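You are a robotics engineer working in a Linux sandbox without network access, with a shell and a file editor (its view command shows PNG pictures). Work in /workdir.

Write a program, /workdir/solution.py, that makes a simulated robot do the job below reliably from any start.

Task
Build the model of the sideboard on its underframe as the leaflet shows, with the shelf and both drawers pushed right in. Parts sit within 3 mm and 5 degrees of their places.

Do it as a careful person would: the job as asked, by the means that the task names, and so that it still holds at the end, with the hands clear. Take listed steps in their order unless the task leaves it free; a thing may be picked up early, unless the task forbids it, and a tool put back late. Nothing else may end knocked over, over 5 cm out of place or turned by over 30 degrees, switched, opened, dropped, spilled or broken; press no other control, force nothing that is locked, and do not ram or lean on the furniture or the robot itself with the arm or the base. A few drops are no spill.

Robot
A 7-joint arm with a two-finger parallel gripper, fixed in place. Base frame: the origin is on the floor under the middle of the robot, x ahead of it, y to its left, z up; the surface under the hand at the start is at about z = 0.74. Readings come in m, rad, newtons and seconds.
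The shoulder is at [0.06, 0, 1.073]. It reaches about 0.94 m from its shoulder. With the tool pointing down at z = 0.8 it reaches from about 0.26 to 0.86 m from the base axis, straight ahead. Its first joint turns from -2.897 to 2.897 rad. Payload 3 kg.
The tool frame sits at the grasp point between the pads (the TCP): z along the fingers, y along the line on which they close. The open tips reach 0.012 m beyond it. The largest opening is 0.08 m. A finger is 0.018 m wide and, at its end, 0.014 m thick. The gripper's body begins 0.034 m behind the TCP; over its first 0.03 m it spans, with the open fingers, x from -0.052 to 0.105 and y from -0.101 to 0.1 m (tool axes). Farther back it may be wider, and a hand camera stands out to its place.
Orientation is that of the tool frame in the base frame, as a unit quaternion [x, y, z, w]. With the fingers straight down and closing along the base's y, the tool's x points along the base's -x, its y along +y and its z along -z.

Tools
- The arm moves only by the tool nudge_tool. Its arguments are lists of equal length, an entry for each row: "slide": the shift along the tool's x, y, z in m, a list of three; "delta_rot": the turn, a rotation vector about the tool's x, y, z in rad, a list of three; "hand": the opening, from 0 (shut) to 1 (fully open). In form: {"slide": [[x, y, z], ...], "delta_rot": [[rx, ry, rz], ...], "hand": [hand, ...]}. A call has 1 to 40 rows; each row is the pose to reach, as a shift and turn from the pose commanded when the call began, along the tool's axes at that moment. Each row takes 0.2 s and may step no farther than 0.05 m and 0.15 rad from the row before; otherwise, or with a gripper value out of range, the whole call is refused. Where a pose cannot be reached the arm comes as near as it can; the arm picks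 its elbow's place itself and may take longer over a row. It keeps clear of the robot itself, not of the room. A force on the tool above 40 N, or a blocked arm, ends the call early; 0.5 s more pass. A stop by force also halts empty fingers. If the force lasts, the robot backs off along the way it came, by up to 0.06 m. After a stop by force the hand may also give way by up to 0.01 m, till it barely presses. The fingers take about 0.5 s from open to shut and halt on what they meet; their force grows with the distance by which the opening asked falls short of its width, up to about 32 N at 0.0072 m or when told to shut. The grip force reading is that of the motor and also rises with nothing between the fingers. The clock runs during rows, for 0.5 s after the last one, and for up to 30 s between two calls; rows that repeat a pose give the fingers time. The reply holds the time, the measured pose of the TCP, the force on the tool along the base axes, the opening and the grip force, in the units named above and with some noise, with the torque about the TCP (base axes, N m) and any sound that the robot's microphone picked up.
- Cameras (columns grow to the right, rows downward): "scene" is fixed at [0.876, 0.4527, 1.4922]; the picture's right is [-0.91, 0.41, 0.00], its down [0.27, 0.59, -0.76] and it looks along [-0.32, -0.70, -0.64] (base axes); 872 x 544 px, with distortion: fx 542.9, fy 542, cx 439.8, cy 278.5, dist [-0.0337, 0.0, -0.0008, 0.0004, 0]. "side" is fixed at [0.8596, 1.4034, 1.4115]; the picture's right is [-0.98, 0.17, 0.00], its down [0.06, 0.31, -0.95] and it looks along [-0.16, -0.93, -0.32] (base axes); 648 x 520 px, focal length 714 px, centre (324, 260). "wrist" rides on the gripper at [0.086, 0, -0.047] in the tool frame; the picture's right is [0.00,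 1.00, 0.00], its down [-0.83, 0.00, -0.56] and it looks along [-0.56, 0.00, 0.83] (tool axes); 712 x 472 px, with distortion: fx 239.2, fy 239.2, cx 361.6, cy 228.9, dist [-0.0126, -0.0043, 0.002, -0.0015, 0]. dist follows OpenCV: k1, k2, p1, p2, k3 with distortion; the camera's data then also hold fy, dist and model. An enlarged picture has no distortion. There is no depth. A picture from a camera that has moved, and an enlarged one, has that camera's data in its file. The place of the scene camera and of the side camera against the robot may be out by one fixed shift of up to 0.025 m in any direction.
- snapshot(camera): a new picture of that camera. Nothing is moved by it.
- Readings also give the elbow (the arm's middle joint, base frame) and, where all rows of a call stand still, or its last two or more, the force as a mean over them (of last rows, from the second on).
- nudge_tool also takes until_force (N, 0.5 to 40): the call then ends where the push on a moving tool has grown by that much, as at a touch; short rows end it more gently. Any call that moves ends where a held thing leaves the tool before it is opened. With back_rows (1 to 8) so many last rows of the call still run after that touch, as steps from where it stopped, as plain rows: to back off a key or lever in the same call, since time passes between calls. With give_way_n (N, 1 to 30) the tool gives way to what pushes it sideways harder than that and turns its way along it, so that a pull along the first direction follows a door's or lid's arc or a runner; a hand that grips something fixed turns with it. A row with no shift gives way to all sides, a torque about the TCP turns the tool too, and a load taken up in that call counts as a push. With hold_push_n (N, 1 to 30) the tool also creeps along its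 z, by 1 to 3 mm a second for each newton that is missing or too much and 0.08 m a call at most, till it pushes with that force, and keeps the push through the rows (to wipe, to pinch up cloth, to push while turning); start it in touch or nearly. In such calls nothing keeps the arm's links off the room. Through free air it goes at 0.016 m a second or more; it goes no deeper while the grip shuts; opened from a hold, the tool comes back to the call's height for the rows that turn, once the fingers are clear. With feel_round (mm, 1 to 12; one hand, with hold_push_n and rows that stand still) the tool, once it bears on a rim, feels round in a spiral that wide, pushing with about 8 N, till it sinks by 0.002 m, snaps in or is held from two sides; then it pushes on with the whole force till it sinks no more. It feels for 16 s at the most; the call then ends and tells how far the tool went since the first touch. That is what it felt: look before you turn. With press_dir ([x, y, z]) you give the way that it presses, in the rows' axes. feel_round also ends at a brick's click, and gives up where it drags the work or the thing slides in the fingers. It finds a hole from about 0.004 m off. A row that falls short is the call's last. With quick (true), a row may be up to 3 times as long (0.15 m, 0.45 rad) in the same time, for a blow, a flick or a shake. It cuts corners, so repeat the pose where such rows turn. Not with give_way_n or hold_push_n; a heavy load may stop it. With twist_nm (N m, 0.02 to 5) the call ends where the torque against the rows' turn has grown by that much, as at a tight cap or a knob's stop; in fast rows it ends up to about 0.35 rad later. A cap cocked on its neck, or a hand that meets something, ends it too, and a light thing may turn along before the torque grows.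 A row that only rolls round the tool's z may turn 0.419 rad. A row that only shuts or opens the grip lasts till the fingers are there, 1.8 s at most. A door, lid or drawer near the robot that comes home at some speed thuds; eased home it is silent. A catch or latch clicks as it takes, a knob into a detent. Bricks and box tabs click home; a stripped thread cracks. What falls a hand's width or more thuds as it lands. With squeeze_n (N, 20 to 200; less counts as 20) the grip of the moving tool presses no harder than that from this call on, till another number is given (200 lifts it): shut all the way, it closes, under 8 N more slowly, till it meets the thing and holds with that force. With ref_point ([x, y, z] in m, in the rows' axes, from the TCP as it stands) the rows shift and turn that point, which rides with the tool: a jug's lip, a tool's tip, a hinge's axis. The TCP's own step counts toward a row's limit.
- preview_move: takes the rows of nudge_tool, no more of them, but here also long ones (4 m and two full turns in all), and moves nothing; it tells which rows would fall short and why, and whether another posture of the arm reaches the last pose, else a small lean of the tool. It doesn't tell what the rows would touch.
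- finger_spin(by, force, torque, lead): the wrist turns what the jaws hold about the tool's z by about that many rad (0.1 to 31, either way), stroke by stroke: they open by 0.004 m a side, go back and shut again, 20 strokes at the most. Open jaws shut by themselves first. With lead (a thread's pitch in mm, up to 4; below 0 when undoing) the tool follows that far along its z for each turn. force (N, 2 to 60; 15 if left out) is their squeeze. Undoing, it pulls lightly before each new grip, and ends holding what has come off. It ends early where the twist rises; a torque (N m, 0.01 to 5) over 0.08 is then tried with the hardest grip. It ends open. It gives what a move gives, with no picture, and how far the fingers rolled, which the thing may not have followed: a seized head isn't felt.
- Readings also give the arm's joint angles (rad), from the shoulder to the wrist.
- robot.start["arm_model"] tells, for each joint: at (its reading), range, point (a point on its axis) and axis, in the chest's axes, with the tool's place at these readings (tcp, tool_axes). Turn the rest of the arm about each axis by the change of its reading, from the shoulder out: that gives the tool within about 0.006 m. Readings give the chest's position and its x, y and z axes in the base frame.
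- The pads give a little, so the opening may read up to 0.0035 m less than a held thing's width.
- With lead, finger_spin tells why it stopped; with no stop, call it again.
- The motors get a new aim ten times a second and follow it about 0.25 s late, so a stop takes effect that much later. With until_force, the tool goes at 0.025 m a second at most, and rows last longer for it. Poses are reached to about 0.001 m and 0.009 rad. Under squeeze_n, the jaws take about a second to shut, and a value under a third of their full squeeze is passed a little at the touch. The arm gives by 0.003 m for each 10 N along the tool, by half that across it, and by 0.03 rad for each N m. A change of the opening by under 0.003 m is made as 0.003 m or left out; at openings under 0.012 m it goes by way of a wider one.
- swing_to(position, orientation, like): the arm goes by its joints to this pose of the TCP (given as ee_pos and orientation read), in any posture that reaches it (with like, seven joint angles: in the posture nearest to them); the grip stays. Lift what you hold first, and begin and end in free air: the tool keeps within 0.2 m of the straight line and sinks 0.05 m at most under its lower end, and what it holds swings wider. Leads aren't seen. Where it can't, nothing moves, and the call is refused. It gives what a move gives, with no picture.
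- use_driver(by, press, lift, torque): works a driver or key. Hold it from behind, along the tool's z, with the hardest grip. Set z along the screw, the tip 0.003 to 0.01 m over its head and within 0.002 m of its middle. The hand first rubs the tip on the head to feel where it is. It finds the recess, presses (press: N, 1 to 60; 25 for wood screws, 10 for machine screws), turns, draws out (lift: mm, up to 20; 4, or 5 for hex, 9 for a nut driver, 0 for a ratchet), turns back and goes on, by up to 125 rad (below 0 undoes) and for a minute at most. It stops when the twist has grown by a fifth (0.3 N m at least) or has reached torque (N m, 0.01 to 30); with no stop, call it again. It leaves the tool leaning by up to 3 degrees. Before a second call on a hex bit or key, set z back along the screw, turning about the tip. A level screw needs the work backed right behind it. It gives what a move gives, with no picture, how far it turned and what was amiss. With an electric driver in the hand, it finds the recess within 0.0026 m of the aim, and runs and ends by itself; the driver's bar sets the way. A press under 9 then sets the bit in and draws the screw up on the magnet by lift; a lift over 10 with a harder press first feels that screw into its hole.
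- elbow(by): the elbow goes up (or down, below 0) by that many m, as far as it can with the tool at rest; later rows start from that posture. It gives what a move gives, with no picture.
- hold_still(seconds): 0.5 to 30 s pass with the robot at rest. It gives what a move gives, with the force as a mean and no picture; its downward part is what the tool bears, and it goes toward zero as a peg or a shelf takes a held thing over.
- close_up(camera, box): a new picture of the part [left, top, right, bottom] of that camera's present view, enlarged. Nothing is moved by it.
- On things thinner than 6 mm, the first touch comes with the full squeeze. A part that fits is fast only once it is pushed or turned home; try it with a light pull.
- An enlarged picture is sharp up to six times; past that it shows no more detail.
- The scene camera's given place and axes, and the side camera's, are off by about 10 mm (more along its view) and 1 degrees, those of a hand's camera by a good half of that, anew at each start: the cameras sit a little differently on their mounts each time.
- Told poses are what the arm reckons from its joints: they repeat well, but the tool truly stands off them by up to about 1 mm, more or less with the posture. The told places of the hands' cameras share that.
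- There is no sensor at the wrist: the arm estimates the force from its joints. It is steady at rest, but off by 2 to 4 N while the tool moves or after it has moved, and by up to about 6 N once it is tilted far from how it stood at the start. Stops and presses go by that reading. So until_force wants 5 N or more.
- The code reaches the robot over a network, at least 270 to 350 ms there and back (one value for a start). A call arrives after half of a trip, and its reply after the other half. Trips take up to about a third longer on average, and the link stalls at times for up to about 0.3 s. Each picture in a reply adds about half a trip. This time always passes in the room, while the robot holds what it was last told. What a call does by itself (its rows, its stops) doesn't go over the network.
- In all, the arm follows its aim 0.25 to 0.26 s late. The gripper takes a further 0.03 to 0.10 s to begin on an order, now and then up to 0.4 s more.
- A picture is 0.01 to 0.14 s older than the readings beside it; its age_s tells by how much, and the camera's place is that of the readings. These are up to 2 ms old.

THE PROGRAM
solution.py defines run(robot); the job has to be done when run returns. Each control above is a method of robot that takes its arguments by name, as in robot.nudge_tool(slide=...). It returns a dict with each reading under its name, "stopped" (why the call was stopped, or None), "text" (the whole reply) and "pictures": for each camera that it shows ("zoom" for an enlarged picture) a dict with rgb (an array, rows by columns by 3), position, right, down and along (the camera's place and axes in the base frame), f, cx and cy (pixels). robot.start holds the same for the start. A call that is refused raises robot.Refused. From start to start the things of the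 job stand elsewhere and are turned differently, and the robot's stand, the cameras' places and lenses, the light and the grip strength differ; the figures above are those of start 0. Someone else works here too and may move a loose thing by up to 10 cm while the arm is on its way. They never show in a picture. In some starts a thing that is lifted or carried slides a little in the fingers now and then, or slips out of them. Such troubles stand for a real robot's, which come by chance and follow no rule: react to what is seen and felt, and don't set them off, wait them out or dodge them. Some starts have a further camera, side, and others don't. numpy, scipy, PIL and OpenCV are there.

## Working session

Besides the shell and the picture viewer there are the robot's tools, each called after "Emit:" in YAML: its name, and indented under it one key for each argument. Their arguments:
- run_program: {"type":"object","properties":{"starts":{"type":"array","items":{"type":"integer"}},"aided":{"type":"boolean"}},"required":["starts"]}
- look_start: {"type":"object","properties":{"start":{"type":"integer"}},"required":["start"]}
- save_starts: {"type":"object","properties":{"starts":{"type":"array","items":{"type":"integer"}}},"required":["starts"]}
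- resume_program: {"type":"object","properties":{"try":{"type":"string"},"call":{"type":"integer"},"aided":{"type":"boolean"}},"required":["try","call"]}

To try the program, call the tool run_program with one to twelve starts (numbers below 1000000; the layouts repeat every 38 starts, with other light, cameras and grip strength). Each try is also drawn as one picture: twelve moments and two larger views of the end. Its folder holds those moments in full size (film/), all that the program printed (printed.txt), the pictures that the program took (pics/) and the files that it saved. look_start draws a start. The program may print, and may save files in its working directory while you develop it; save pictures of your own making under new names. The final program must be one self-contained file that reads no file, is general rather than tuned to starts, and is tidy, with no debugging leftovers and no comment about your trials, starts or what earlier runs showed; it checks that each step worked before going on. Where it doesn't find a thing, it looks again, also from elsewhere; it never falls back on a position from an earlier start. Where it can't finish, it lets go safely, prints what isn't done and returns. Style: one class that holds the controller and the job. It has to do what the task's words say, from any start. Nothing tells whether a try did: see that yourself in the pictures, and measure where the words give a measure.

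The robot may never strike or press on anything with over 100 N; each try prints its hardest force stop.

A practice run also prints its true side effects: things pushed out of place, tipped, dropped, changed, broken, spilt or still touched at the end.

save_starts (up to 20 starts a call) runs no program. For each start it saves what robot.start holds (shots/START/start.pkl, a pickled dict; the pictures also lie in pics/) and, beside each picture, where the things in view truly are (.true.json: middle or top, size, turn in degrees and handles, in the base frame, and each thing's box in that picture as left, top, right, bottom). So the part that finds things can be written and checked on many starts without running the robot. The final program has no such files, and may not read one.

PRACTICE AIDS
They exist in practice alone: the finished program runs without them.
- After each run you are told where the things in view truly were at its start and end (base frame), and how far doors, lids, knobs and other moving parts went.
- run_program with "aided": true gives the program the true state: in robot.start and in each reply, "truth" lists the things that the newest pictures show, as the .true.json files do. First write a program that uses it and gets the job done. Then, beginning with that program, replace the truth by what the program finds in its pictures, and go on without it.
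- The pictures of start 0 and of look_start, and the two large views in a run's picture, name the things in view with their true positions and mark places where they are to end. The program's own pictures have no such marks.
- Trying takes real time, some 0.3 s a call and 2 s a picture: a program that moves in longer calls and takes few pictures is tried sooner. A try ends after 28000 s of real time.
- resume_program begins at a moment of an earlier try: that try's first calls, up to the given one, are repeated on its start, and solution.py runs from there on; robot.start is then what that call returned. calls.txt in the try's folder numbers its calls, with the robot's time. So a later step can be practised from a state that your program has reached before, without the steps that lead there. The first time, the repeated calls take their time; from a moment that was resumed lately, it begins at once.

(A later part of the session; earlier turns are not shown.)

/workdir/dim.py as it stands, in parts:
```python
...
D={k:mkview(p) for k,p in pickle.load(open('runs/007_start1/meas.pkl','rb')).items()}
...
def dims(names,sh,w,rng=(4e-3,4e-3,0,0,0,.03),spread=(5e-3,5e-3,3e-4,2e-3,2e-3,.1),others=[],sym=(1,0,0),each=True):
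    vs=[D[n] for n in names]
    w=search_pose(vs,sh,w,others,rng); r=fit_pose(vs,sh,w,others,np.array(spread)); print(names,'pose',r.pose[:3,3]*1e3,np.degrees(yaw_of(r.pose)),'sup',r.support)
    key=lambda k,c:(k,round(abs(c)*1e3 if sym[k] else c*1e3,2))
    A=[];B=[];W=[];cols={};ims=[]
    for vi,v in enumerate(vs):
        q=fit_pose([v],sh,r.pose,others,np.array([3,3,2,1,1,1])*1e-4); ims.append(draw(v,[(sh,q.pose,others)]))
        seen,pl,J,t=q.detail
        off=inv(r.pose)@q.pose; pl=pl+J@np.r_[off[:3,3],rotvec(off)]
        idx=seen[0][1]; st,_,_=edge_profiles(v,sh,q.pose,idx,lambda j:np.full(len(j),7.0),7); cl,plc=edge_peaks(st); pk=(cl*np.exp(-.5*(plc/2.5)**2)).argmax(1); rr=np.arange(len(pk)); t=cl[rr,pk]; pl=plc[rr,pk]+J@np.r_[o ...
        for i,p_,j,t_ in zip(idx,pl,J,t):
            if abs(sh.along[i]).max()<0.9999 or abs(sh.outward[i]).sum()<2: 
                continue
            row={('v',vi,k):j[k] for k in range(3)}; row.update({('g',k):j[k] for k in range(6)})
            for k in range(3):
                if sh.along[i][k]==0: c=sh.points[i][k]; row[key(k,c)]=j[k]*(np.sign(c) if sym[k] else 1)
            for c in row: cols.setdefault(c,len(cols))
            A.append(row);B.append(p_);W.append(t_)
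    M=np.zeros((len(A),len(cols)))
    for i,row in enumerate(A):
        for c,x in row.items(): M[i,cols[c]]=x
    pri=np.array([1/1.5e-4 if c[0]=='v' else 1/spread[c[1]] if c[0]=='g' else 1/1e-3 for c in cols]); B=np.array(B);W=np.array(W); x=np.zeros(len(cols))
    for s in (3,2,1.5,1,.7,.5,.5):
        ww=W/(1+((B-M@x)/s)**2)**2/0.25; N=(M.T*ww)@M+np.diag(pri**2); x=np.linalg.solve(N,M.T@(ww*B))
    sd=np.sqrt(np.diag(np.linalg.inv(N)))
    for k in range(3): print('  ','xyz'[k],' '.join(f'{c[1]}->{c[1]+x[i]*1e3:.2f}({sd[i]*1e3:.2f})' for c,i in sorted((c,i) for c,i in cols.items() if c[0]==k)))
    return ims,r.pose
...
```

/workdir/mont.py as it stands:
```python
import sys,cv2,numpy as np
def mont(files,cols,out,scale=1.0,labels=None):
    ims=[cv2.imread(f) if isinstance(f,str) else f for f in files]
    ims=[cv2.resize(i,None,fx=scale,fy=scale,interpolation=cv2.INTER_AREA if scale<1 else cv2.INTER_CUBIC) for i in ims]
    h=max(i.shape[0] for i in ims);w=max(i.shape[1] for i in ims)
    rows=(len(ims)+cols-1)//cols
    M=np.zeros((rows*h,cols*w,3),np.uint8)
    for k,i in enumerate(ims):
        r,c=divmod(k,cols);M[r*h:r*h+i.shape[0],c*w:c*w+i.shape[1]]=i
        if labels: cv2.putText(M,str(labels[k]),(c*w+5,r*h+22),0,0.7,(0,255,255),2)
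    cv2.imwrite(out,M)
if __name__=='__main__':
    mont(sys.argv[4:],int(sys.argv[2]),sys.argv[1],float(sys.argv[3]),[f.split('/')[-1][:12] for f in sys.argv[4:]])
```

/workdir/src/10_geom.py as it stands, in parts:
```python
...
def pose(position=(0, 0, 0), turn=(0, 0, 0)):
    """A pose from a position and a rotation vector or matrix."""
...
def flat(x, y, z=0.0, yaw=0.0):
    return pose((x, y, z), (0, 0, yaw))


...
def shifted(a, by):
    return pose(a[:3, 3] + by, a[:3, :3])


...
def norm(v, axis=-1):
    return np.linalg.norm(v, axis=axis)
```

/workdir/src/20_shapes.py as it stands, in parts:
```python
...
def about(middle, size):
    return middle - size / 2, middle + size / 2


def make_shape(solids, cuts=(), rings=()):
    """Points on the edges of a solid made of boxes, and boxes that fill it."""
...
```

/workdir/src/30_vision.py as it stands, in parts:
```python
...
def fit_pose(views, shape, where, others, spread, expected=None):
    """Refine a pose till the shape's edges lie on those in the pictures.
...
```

View /workdir/v/a.png

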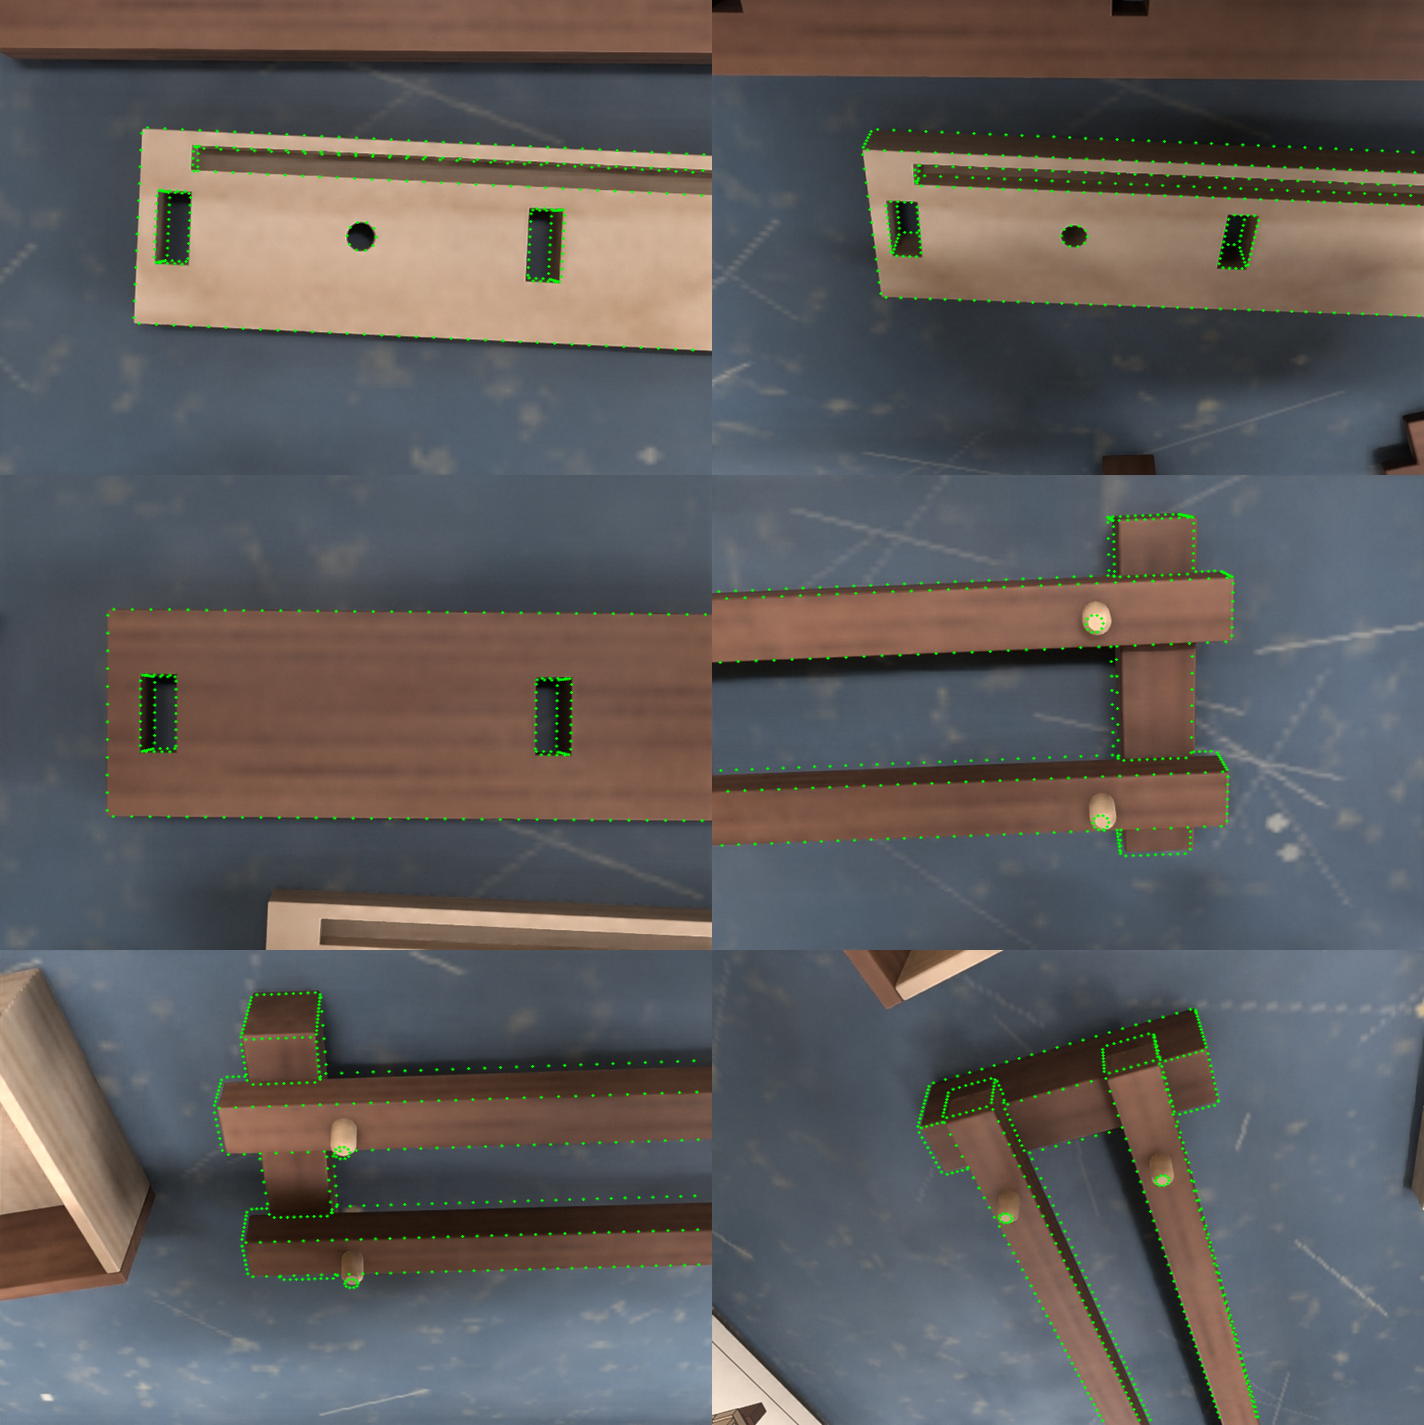

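```bash
cd /workdir; sed -i 's/^        seen,pl,J,t=q.detail/        if not q.count: continue\n        seen,pl,J,t=q.detail/' dim.py; sed -i '/^i1,wb/d;/^i2,_/d;/^i3,wu/d' dim2.py; cat >> dim2.py <<'E'
ya=np.radians(169)
P=[flat(.535+.035*k*np.cos(ya-np.pi),-.37+.035*k*np.sin(ya-np.pi),.748,ya) for k in range(6)]
rack2=make_shape([box(198,88,(0,30))],[box(about(x,6.4),96,(8,30)) for x in np.arange(-2.5,3)*35])
wr=flat(*((P[2]+P[3])[:2,3]/2),.74,ya)
wide=make_shape([box(5,77,(0,94))]);nar=make_shape([box(5,70,(0,94))]); S=[wide,wide,wide,nar,nar,wide]
N=['pr1','pr2','pr3','pr4','pr5','z027','z030']
oth=lambda k:[(P[j],S[j].boxes) for j in range(6) if j!=k]+([(wr,rack2.boxes)] if k>=0 else [])
i4,wr=dims(N,rack2,wr,others=oth(-1),sym=(1,1,0))
for k in range(6): i5,P[k]=dims(N,S[k],P[k],others=oth(k),sym=(1,1,0),spread=(5e-3,5e-3,1e-3,2e-3,2e-2,.03))
dr=make_shape([box(66,(-38,38),(0,38))],[box(58,(-33,34),(4,38))])
for y in (-14,-10):
  i6,_=dims(['dr1','z023'],dr,flat(.575,-.245,.74,np.radians(102)),rng=(15e-3,15e-3,0,0,0,.15),sym=(1,0,0)); break
mont([i4[0],i4[3],i5[2],i5[3],i6[0],i6[1]],2,'v/b.png')
E
python3 dim2.py
```

```text
['ur1', 'ur2', 'ur3', 'ur4', 'ur5'] pose [574.23 390.87 740.62] 174.4571694827473 sup 0.5968325058280787
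   x 13.5->13.29(0.04) 21.5->21.82(0.04) 48.5->48.34(0.04) 56.5->56.59(0.06) 83.5->83.52(0.05) 91.5->91.74(0.05) 100.0->99.97(0.05)
   y 48.0->48.02(0.06)
   z 0.0->0.61(0.29) 8.0->7.38(0.29) 30.0->29.96(0.28)
['ur1', 'ur2', 'ur3', 'ur4', 'ur5'] pose [522.63 397.54 758.21] 174.35213309067186 sup 0.6424631758126871
   x -3.5->-3.43(0.58) 1.5->1.29(0.58) 3.5->3.64(0.58)
   y 14.5->14.70(0.04) 30.5->30.29(0.05) 45.0->44.42(0.04)
   z 0.0->0.42(0.31) 41.0->40.54(0.27) 46.0->47.46(0.27) 87.0->86.73(0.26) 97.0->97.23(0.26)
['ur2', 'ur3', 'ur4', 'ur5'] pose [556.69 394.62 758.73] 174.3878775696023 sup 0.7160763221311434
   x 3.5->3.42(0.01)
   y 14.5->14.56(0.04) 30.5->30.11(0.07) 45.0->44.47(0.06)
   z 0.0->0.48(0.34) 87.0->86.61(0.29) 97.0->96.91(0.29)
['ur3', 'ur4', 'ur5'] pose [626.54 388.21 758.28] 174.40261795740216 sup 0.7171853688406039
   x 3.5->3.43(0.01)
   y 14.5->14.49(0.06) 30.5->29.96(0.06) 45.0->44.48(0.06)
   z 0.0->0.64(0.35) 87.0->86.78(0.29) 97.0->97.20(0.29)
['ur3', 'ur4'] pose [661.27 384.   751.54] 175.02458778379022 sup 0.6970014938536813
   x 2.0->2.36(0.02)
   y 37.0->37.04(0.07)
   z 0.0->0.27(0.73) 78.0->77.74(0.73)
['pr1', 'pr2', 'pr3', 'pr4', 'pr5', 'z027', 'z030'] pose [ 622.07 -381.45  740.87] 169.15640593966464 sup 0.5269385412902597
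   x 14.3->14.32(0.02) 20.7->20.63(0.02) 49.3->49.24(0.03) 55.7->55.58(0.03) 84.3->84.22(0.04) 90.7->90.55(0.05) 99.0->99.80(0.05)
   y 44.0->43.87(0.03)
   z 0.0->0.50(0.28) 8.0->8.71(0.29) 30.0->29.61(0.28)
['pr1', 'pr2', 'pr3', 'pr4', 'pr5', 'z027', 'z030'] pose [ 535.99 -370.78  747.92] 169.1571490886405 sup 0.5941271586689746
   x 2.5->2.49(0.01)
   y 38.5->38.48(0.03)
   z 0.0->-0.00(1.00) 94.0->94.12(0.71)
['pr1', 'pr2', 'pr3', 'pr4', 'pr5', 'z027', 'z030'] pose [ 569.87 -377.48  747.92] 169.213123428138 sup 0.6592250830782685
   x 2.5->2.49(0.01)
   y 38.5->38.44(0.03)
   z 0.0->0.00(1.00) 94.0->94.14(0.71)
['pr1', 'pr2', 'pr3', 'pr4', 'pr5', 'z027', 'z030'] pose [ 604.   -384.32  747.86] 169.34550830218203 sup 0.6918372626468126
   x 2.5->2.43(0.01)
   y 38.5->38.26(0.03)
   z 0.0->0.00(1.00) 94.0->94.16(0.71)
['pr1', 'pr2', 'pr3', 'pr4', 'pr5', 'z027', 'z030'] pose [ 638.36 -390.87  747.76] 169.5064000714404 sup 0.6745903804014554
   x 2.5->2.45(0.01)
   y 35.0->34.66(0.04)
   z 94.0->94.29(0.71)
['pr1', 'pr2', 'pr3', 'pr4', 'pr5', 'z027', 'z030'] pose [ 672.64 -397.52  748.17] 169.56543329687872 sup 0.6740012866551832
   x 2.5->2.45(0.02)
   y 35.0->34.68(0.04)
   z 94.0->94.20(0.71)
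['pr1', 'pr2', 'pr3', 'pr4', 'pr5', 'z027', 'z030'] pose [ 707.1  -403.51  748.22] 169.61868461720954 sup 0.6151857908218649
   x 2.5->2.43(0.02)
   y 38.5->38.23(0.04)
   z 0.0->0.00(1.00) 94.0->94.05(0.71)
['dr1', 'z023'] pose [ 560.   -235.11  740.64] 101.7383656224415 sup 0.6140235017424617
   x 29.0->28.96(0.07) 33.0->32.86(0.07)
   y -38.0->-37.97(0.51) -33.0->-33.12(0.51) 34.0->34.09(0.51) 38.0->38.00(0.51)
   z 0.0->0.14(0.54) 4.0->3.14(0.46) 38.0->38.37(0.41)
```

View /workdir/v/a.png

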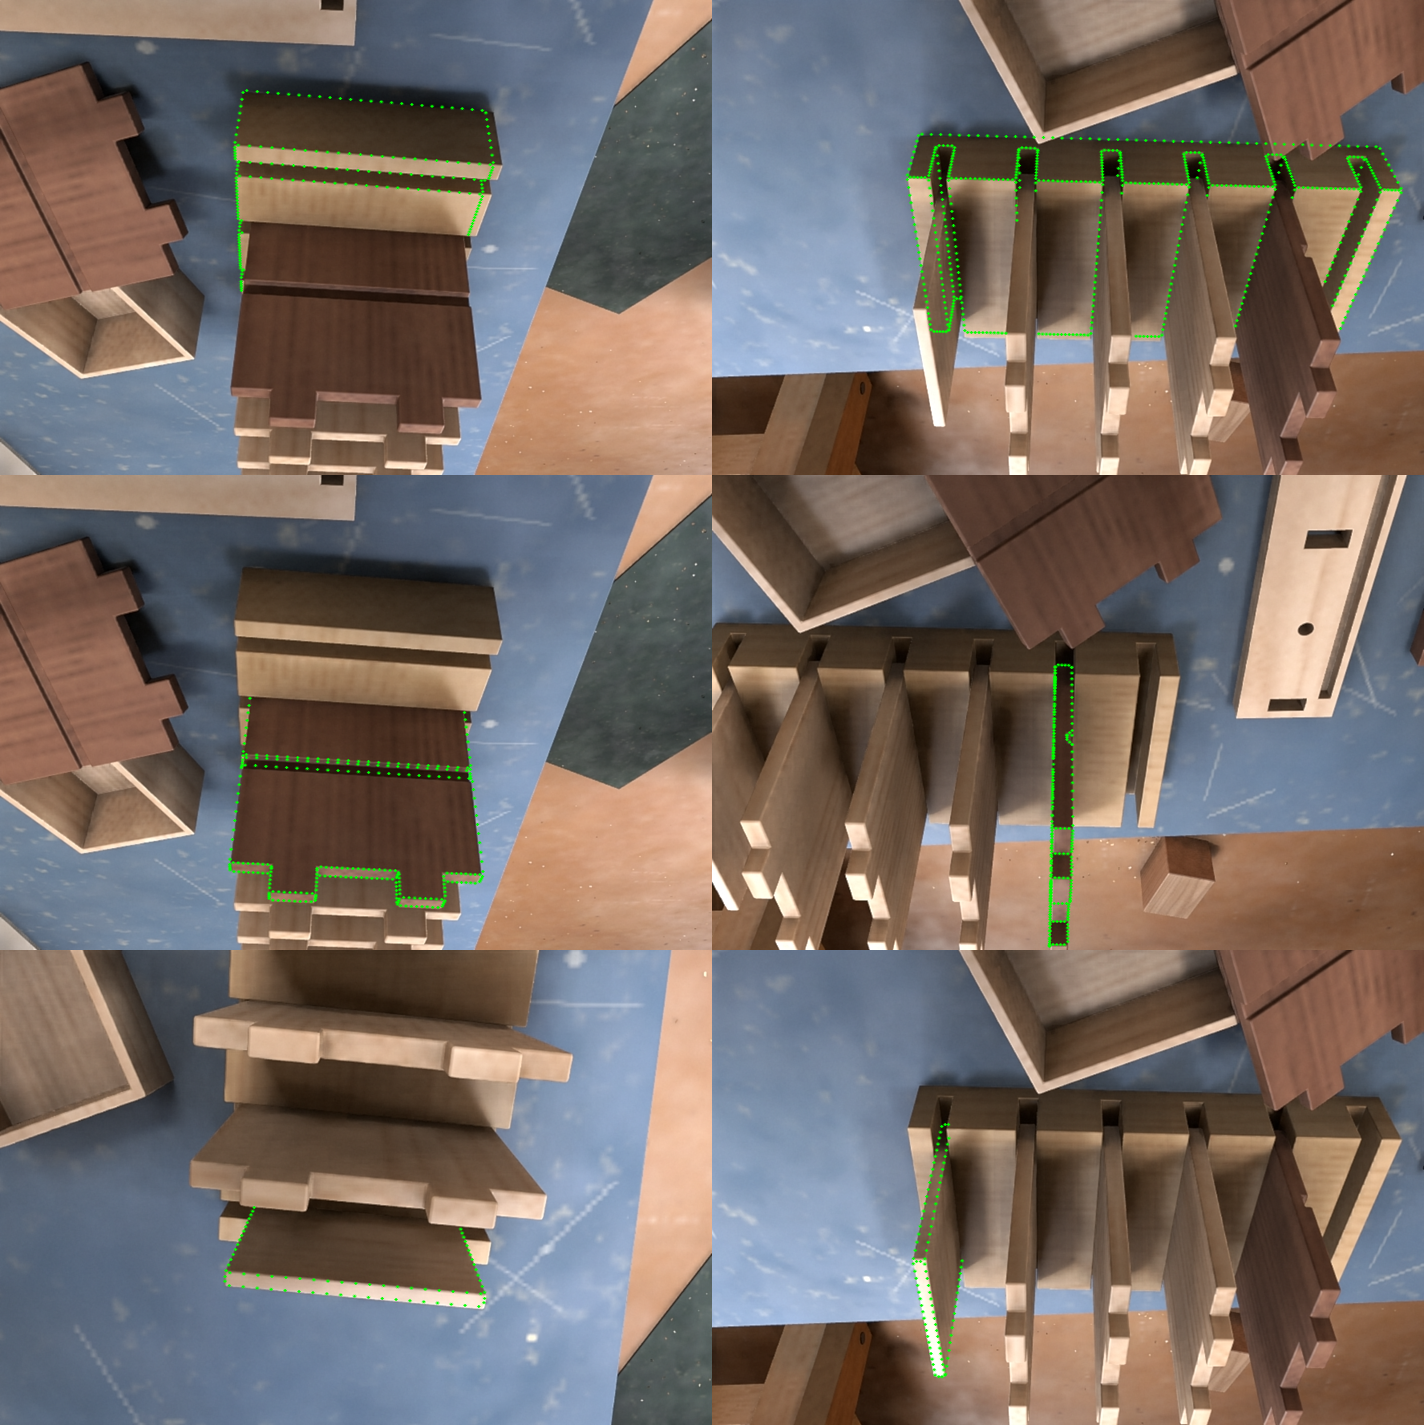

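View /workdir/v/b.png

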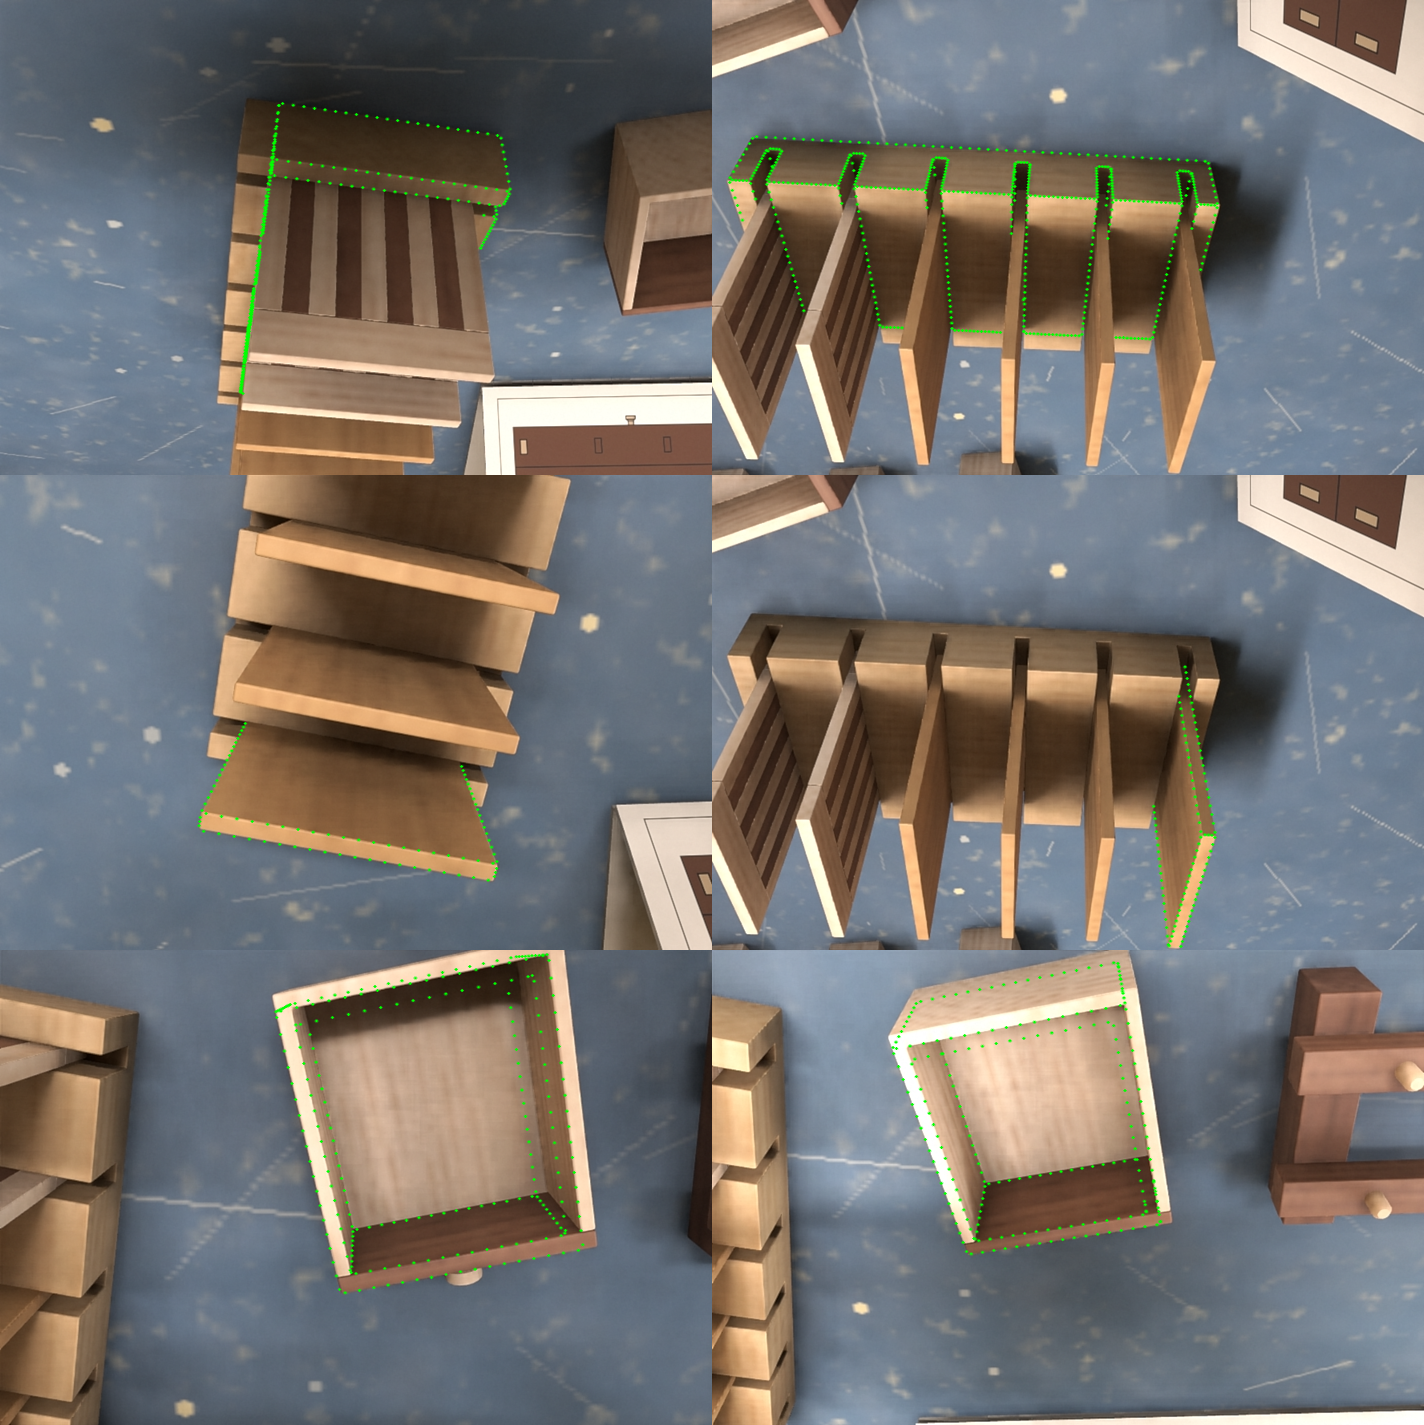

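```bash
cd /workdir; cat > dim3.py <<'E'
from dim import *
body=[box(7,89.4,(0,87))]+[box(7,about(y,16),(-10,97)) for y in(-22.5,22.5)]
up=make_shape(body); gu=make_shape(body,[box((1.2,3.5),90,(40.5,46.5))])
ya=np.radians(174.4)
U=[flat(.5223+.035*k*np.cos(ya-np.pi),.398+.035*k*np.sin(ya-np.pi),.758,ya) for k in range(-1,5)]
rack=make_shape([box(200,100,(0,30))],[box(about(x,8.3),100,(8,30)) for x in np.arange(-2.5,3)*35])
wr=flat(*((U[2]+U[3])[:2,3]/2),.74,ya)
N=['ur1','ur2','ur3','ur4','ur5']
oth=lambda k:[(U[j],up.boxes) for j in range(1,5) if j!=k]+([(wr,rack.boxes)] if k>=0 else [])
i4,wr=dims(N,rack,wr,others=oth(-1),sym=(1,1,0))
i5,U[1]=dims(N,gu,U[1],others=oth(1),sym=(0,1,0))
sh=make_shape([box(5,74,(0,81))])
i7,w=dims(N[2:4]+['z008'],sh,shifted(U[5],[0,0,-.01]),others=oth(5),sym=(1,1,0),rng=(4e-3,4e-3,4e-3,0,0,0),spread=(5e-3,5e-3,5e-3,2e-3,2e-3,.01))
dr=make_shape([box(69,(-40,40),(0,39))],[box(61,(-35,36),(3,39))])
i6,_=dims(['dr1','z023'],dr,flat(.558,-.234,.74,np.radians(101.7)),rng=(3e-3,3e-3,0,0,0,.02),sym=(1,0,0))
# fallen upright: initial pose from hand-picked pixels
v=D['dr3']; obj=np.array([[3.5,-44.7,0],[3.5,-44.7,87],[3.5,-30.5,-10],[3.5,-14.5,-10],[3.5,-30.5,97],[3.5,-14.5,97],[3.5,-14.5,0],[3.5,-30.5,87]])*1e-3
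px=np.array([[276,229],[586,146],[215,180],[206,136],[616,76],[602,16],[236,128],[574,90]],float)
K=np.array([[v.fx,0,v.cx],[0,v.fy,v.cy],[0,0,1]])
for flip in (1,-1):
  ok,rv,tv=cv2.solvePnP(obj*[1,flip,1],px,K,None,flags=cv2.SOLVEPNP_SQPNP); w=v.pose@pose(tv[:,0],rv[:,0])
  if w[2,0]>0: break
for _ in range(2): w=fit_pose([D[n] for n in ['dr2','dr3','ur1','ur2','ur5']],gu,w,[],np.array([3,3,3,50,50,50])*1e-3).pose
i8,_=dims(['dr2','dr3','ur1','ur2','ur5','ur4'],gu,w,rng=(3e-3,2e-3,2e-3,0,0,0),spread=(5e-3,5e-3,5e-3,.05,.05,.05),sym=(0,1,0))
mont([i4[0],i6[0],i6[1],i8[1],i8[2],i8[0]],2,'v/a.png')
E
python3 dim3.py
```

```text
['ur1', 'ur2', 'ur3', 'ur4', 'ur5'] pose [574.37 392.61 740.6 ] 174.4823016348373 sup 0.654380315480492
   x 13.35->13.28(0.03) 21.65->21.80(0.03) 48.35->48.30(0.03) 56.65->56.81(0.04) 83.35->83.45(0.05) 91.65->91.70(0.05) 100.0->99.91(0.05)
   y 50.0->49.85(0.03)
   z 0.0->0.57(0.29) 8.0->7.40(0.29) 30.0->29.99(0.28)
['ur1', 'ur2', 'ur3', 'ur4', 'ur5'] pose [522.65 397.69 758.27] 174.3062344874647 sup 0.6739604792254928
   x -3.5->-3.70(0.57) 1.2->1.53(0.58) 3.5->3.38(0.57)
   y 14.5->14.69(0.04) 30.5->30.28(0.05) 44.7->44.43(0.04)
   z 0.0->0.45(0.31) 40.5->40.47(0.27) 46.5->47.40(0.27) 87.0->86.66(0.26) 97.0->97.18(0.26)
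['ur3', 'ur4', 'z008'] pose [661.47 384.31 747.13] 174.29365889267632 sup 0.792456026146045
   x 2.5->2.39(0.02)
   y 37.0->37.13(0.06)
   z 81.0->81.02(0.98)
['dr1', 'z023'] pose [ 557.47 -233.72  740.57] 101.81625986877107 sup 0.7906091147758424
   x 30.5->30.92(0.07) 34.5->34.82(0.08)
   y -40.0->-39.93(0.51) -35.0->-35.09(0.50) 36.0->35.98(0.50) 40.0->40.03(0.51)
   z 0.0->0.01(0.48) 3.0->2.99(0.46) 39.0->38.45(0.40)
['dr2', 'dr3', 'ur1', 'ur2', 'ur5', 'ur4'] pose [521.78 227.68 762.86] -159.40048075257633 sup 0.610267572646569
   x -3.5->-2.89(0.57) 1.2->0.89(0.58) 3.5->3.23(0.57)
   y 14.5->14.50(0.02) 30.5->30.42(0.03) 44.7->44.68(0.03)
   z -10.0->-9.88(0.41) 0.0->0.59(0.41) 40.5->40.40(0.41) 46.5->46.59(0.41) 87.0->86.44(0.41) 97.0->96.87(0.41)
```

View /workdir/v/a.png

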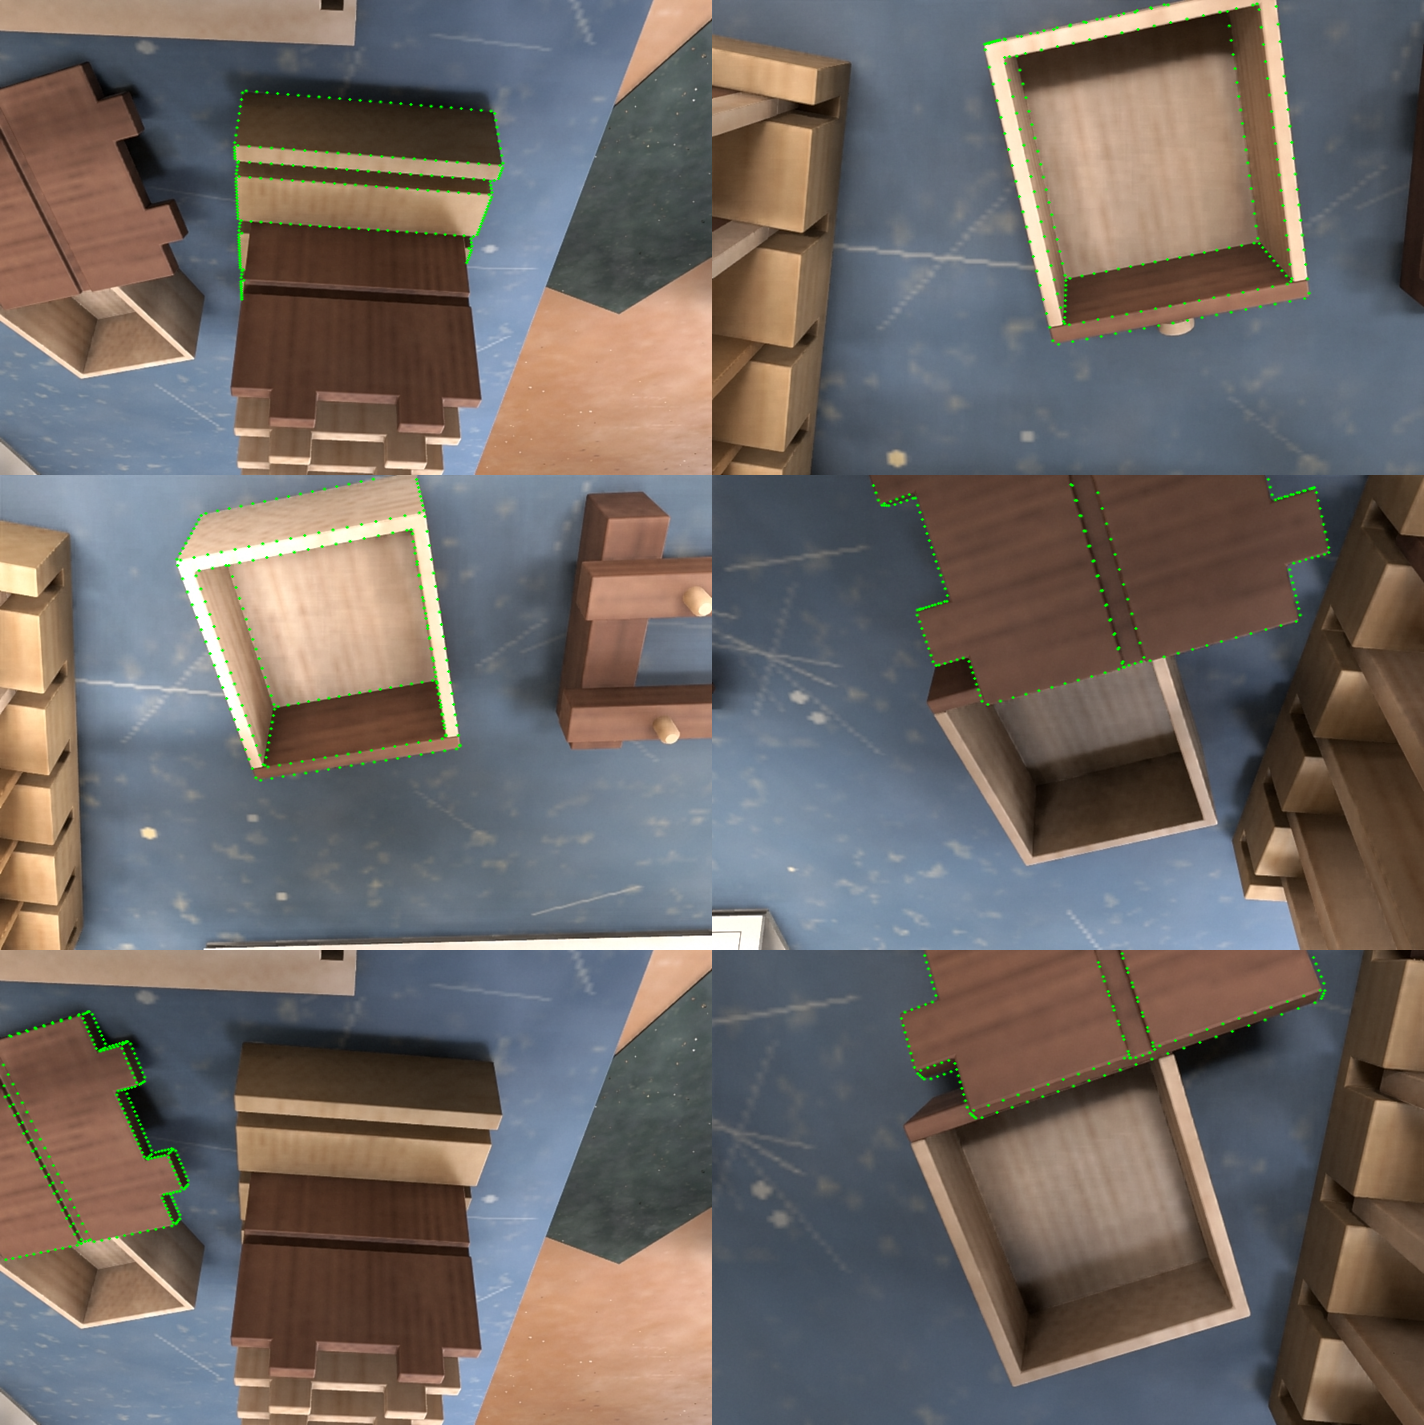

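```bash
cd /workdir; cat > truth.py <<'E'
import json,glob,numpy as np
def truth(s):
    th={}
    for f in glob.glob(f'shots/{s%38}/pics/*.true.json'):
        for t in json.load(open(f))['things']: th[(t['name'],tuple(t['centre']))]=t
    return list(th.values())
E
cat > reach.py <<'E'
from truth import *
def need(p,n,z):
    # wrist distance from shoulder for in-plane leans; n = plate normal (horizontal)
    out=[]
    t=np.array([-n[1],n[0],0]); d=np.array([p[0]-0.06,p[1],z-1.073])
    if t@d<0:t=-t
    for lean in (0,15,30,45):
        a=np.radians(lean); ax=np.sin(a)*t+[0,0,-np.cos(a)]
        w=d-0.207*ax; h=w@ax; rad=np.sqrt(w@w-h*h)-0.088
        out.append(round(float(np.hypot(h,rad))-0.7194,3))
    return out
for s in range(38):
    T=truth(s); o=''
    for key in (('upright',),('panel','door')):
        L=sorted([t for t in T if any(k in t['name'] for k in key)],key=lambda t:np.hypot(*t['centre'][:2]))
        u=np.array(L[-1]['centre'])-L[0]['centre']; u/=np.linalg.norm(u); b=np.degrees(np.arctan2(u[1],u[0]))
        p=L[-1]['centre']; rel=(b-np.degrees(np.arctan2(p[1],p[0]-.06))+180)%360-180
        o+=' '+''.join(t['name'][0] for t in L)+f" yaw{[int((t['yaw']-b+181)%360-1) for t in L[:2]]} rel{rel:4.0f} {need(p,u,0.83)}"
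    print(s,o)
E
python3 reach.py
```

```text
0  gguuu yaw[0, 0] rel -17 [0.039, 0.026, 0.018, 0.015] sswnnw yaw[89, 89] rel   4 [-0.056, -0.057, -0.053, -0.046]
1  gguuu yaw[0, 0] rel -40 [-0.121, -0.151, -0.174, -0.187] sswnnw yaw[89, 89] rel  21 [-0.045, -0.061, -0.072, -0.077]
2  gguuu yaw[0, 0] rel -32 [0.007, -0.018, -0.037, -0.048] sswnnw yaw[90, 90] rel  15 [0.026, 0.015, 0.008, 0.007]
3  gguuu yaw[0, 0] rel -46 [-0.043, -0.078, -0.104, -0.12] sswnnw yaw[89, 89] rel  27 [-0.04, -0.061, -0.076, -0.084]
4  gguuu yaw[0, 0] rel -22 [0.026, 0.009, -0.004, -0.01] sswnnw yaw[89, 89] rel  28 [0.009, -0.013, -0.029, -0.038]
5  gguuu yaw[0, 0] rel -39 [-0.136, -0.166, -0.188, -0.2] sswnnw yaw[89, 89] rel  39 [-0.077, -0.107, -0.129, -0.143]
6  gguuu yaw[0, 0] rel -35 [-0.036, -0.064, -0.084, -0.097] sswnnw yaw[90, 90] rel  21 [0.064, 0.047, 0.036, 0.03]
7  gguuu yaw[0, 0] rel -38 [-0.12, -0.149, -0.17, -0.183] sswnnw yaw[89, 89] rel  29 [-0.082, -0.104, -0.121, -0.129]
8  gguuu yaw[0, 0] rel -37 [-0.102, -0.131, -0.151, -0.164] sswnnw yaw[90, 90] rel  35 [-0.102, -0.129, -0.149, -0.161]
9  gguuu yaw[0, 0] rel  -7 [0.017, 0.012, 0.012, 0.017] sswnnw yaw[89, 89] rel   4 [-0.065, -0.067, -0.064, -0.056]
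10  gguuu yaw[0, 0] rel -34 [-0.057, -0.083, -0.102, -0.114] sswnnw yaw[89, 89] rel  52 [-0.139, -0.177, -0.204, -0.221]
11  gguuu yaw[0, 0] rel -47 [0.01, -0.025, -0.052, -0.069] sswnnw yaw[89, 89] rel  -0 [-0.115, -0.113, -0.106, -0.095]
12  gguuu yaw[0, 0] rel -22 [-0.056, -0.073, -0.084, -0.089] sswnnw yaw[90, 90] rel  19 [-0.071, -0.085, -0.095, -0.098]
13  gguuu yaw[0, 0] rel -20 [-0.073, -0.088, -0.098, -0.101] sswnnw yaw[89, 89] rel  56 [0.016, -0.024, -0.054, -0.073]
14  gguuu yaw[0, 0] rel -30 [-0.016, -0.04, -0.058, -0.068] sswnnw yaw[90, 90] rel  24 [-0.004, -0.023, -0.036, -0.042]
15  gguuu yaw[0, 0] rel -22 [0.001, -0.016, -0.029, -0.034] sswnnw yaw[89, 89] rel  19 [-0.01, -0.025, -0.034, -0.037]
16  gguuu yaw[0, 0] rel -39 [-0.066, -0.096, -0.118, -0.132] sswnnw yaw[89, 89] rel  22 [-0.045, -0.062, -0.073, -0.078]
17  gguuu yaw[0, 0] rel -36 [-0.017, -0.045, -0.065, -0.078] sswnnw yaw[90, 90] rel  21 [0.025, 0.009, -0.002, -0.008]
18  gguuu yaw[0, 0] rel -34 [-0.025, -0.052, -0.071, -0.083] sswnnw yaw[90, 90] rel  28 [0.003, -0.018, -0.034, -0.043]
19  gguuu yaw[0, 0] rel -14 [-0.097, -0.108, -0.113, -0.112] sswnnw yaw[89, 89] rel  34 [0.063, 0.036, 0.016, 0.003]
20  gguuu yaw[0, 0] rel -35 [-0.038, -0.065, -0.085, -0.097] sswnnw yaw[89, 89] rel  23 [0.005, -0.013, -0.026, -0.032]
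21  gguuu yaw[0, 0] rel -34 [0.046, 0.02, -0.0, -0.013] sswnnw yaw[90, 90] rel  45 [-0.088, -0.122, -0.147, -0.163]
22  gguuu yaw[0, 0] rel -31 [-0.071, -0.096, -0.113, -0.123] sswnnw yaw[89, 89] rel  34 [0.04, 0.013, -0.007, -0.019]
23  gguuu yaw[0, 0] rel -28 [-0.018, -0.041, -0.057, -0.066] sswnnw yaw[89, 89] rel  24 [0.05, 0.031, 0.017, 0.01]
24  gguuu yaw[0, 0] rel -26 [0.049, 0.029, 0.014, 0.005] sswnnw yaw[90, 90] rel  26 [0.009, -0.012, -0.026, -0.035]
25  gguuu yaw[0, 0] rel -23 [-0.026, -0.044, -0.056, -0.062] sswnnw yaw[89, 89] rel  41 [0.036, 0.004, -0.02, -0.036]
26  gguuu yaw[0, 0] rel -40 [-0.026, -0.057, -0.08, -0.094] sswnnw yaw[90, 90] rel  39 [-0.034, -0.065, -0.087, -0.101]
27  gguuu yaw[0, 0] rel -12 [-0.008, -0.017, -0.021, -0.02] sswnnw yaw[89, 89] rel  39 [0.009, -0.021, -0.044, -0.059]
28  gguuu yaw[0, 0] rel -24 [-0.056, -0.074, -0.087, -0.093] sswnnw yaw[89, 89] rel  44 [-0.074, -0.108, -0.132, -0.148]
29  gguuu yaw[0, 0] rel -44 [-0.032, -0.065, -0.089, -0.105] sswnnw yaw[89, 89] rel  11 [-0.064, -0.072, -0.074, -0.072]
30  gguuu yaw[0, 0] rel -36 [0.034, 0.006, -0.016, -0.029] sswnnw yaw[90, 90] rel  -2 [-0.02, -0.02, -0.015, -0.007]
31  gguuu yaw[0, 0] rel -37 [0.021, -0.007, -0.029, -0.043] sswnnw yaw[89, 89] rel   9 [0.016, 0.009, 0.007, 0.01]
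32  gguuu yaw[0, 0] rel -32 [-0.004, -0.029, -0.048, -0.059] sswnnw yaw[89, 89] rel  19 [0.008, -0.007, -0.016, -0.019]
33  gguuu yaw[0, 0] rel -29 [-0.166, -0.188, -0.204, -0.212] sswnnw yaw[89, 89] rel  35 [0.02, -0.008, -0.029, -0.042]
34  gguuu yaw[0, 0] rel -44 [-0.054, -0.087, -0.112, -0.127] sswnnw yaw[90, 90] rel  17 [-0.02, -0.033, -0.041, -0.043]
35  gguuu yaw[0, 0] rel -33 [0.059, 0.033, 0.013, 0.0] sswnnw yaw[90, 90] rel  34 [-0.005, -0.032, -0.052, -0.064]
36  gguuu yaw[0, 0] rel -49 [-0.083, -0.119, -0.146, -0.163] sswnnw yaw[89, 89] rel  13 [-0.043, -0.052, -0.057, -0.056]
37  gguuu yaw[0, 0] rel -44 [-0.007, -0.041, -0.066, -0.082] sswnnw yaw[90, 90] rel  12 [0.013, 0.004, -0.001, 0.0]
```

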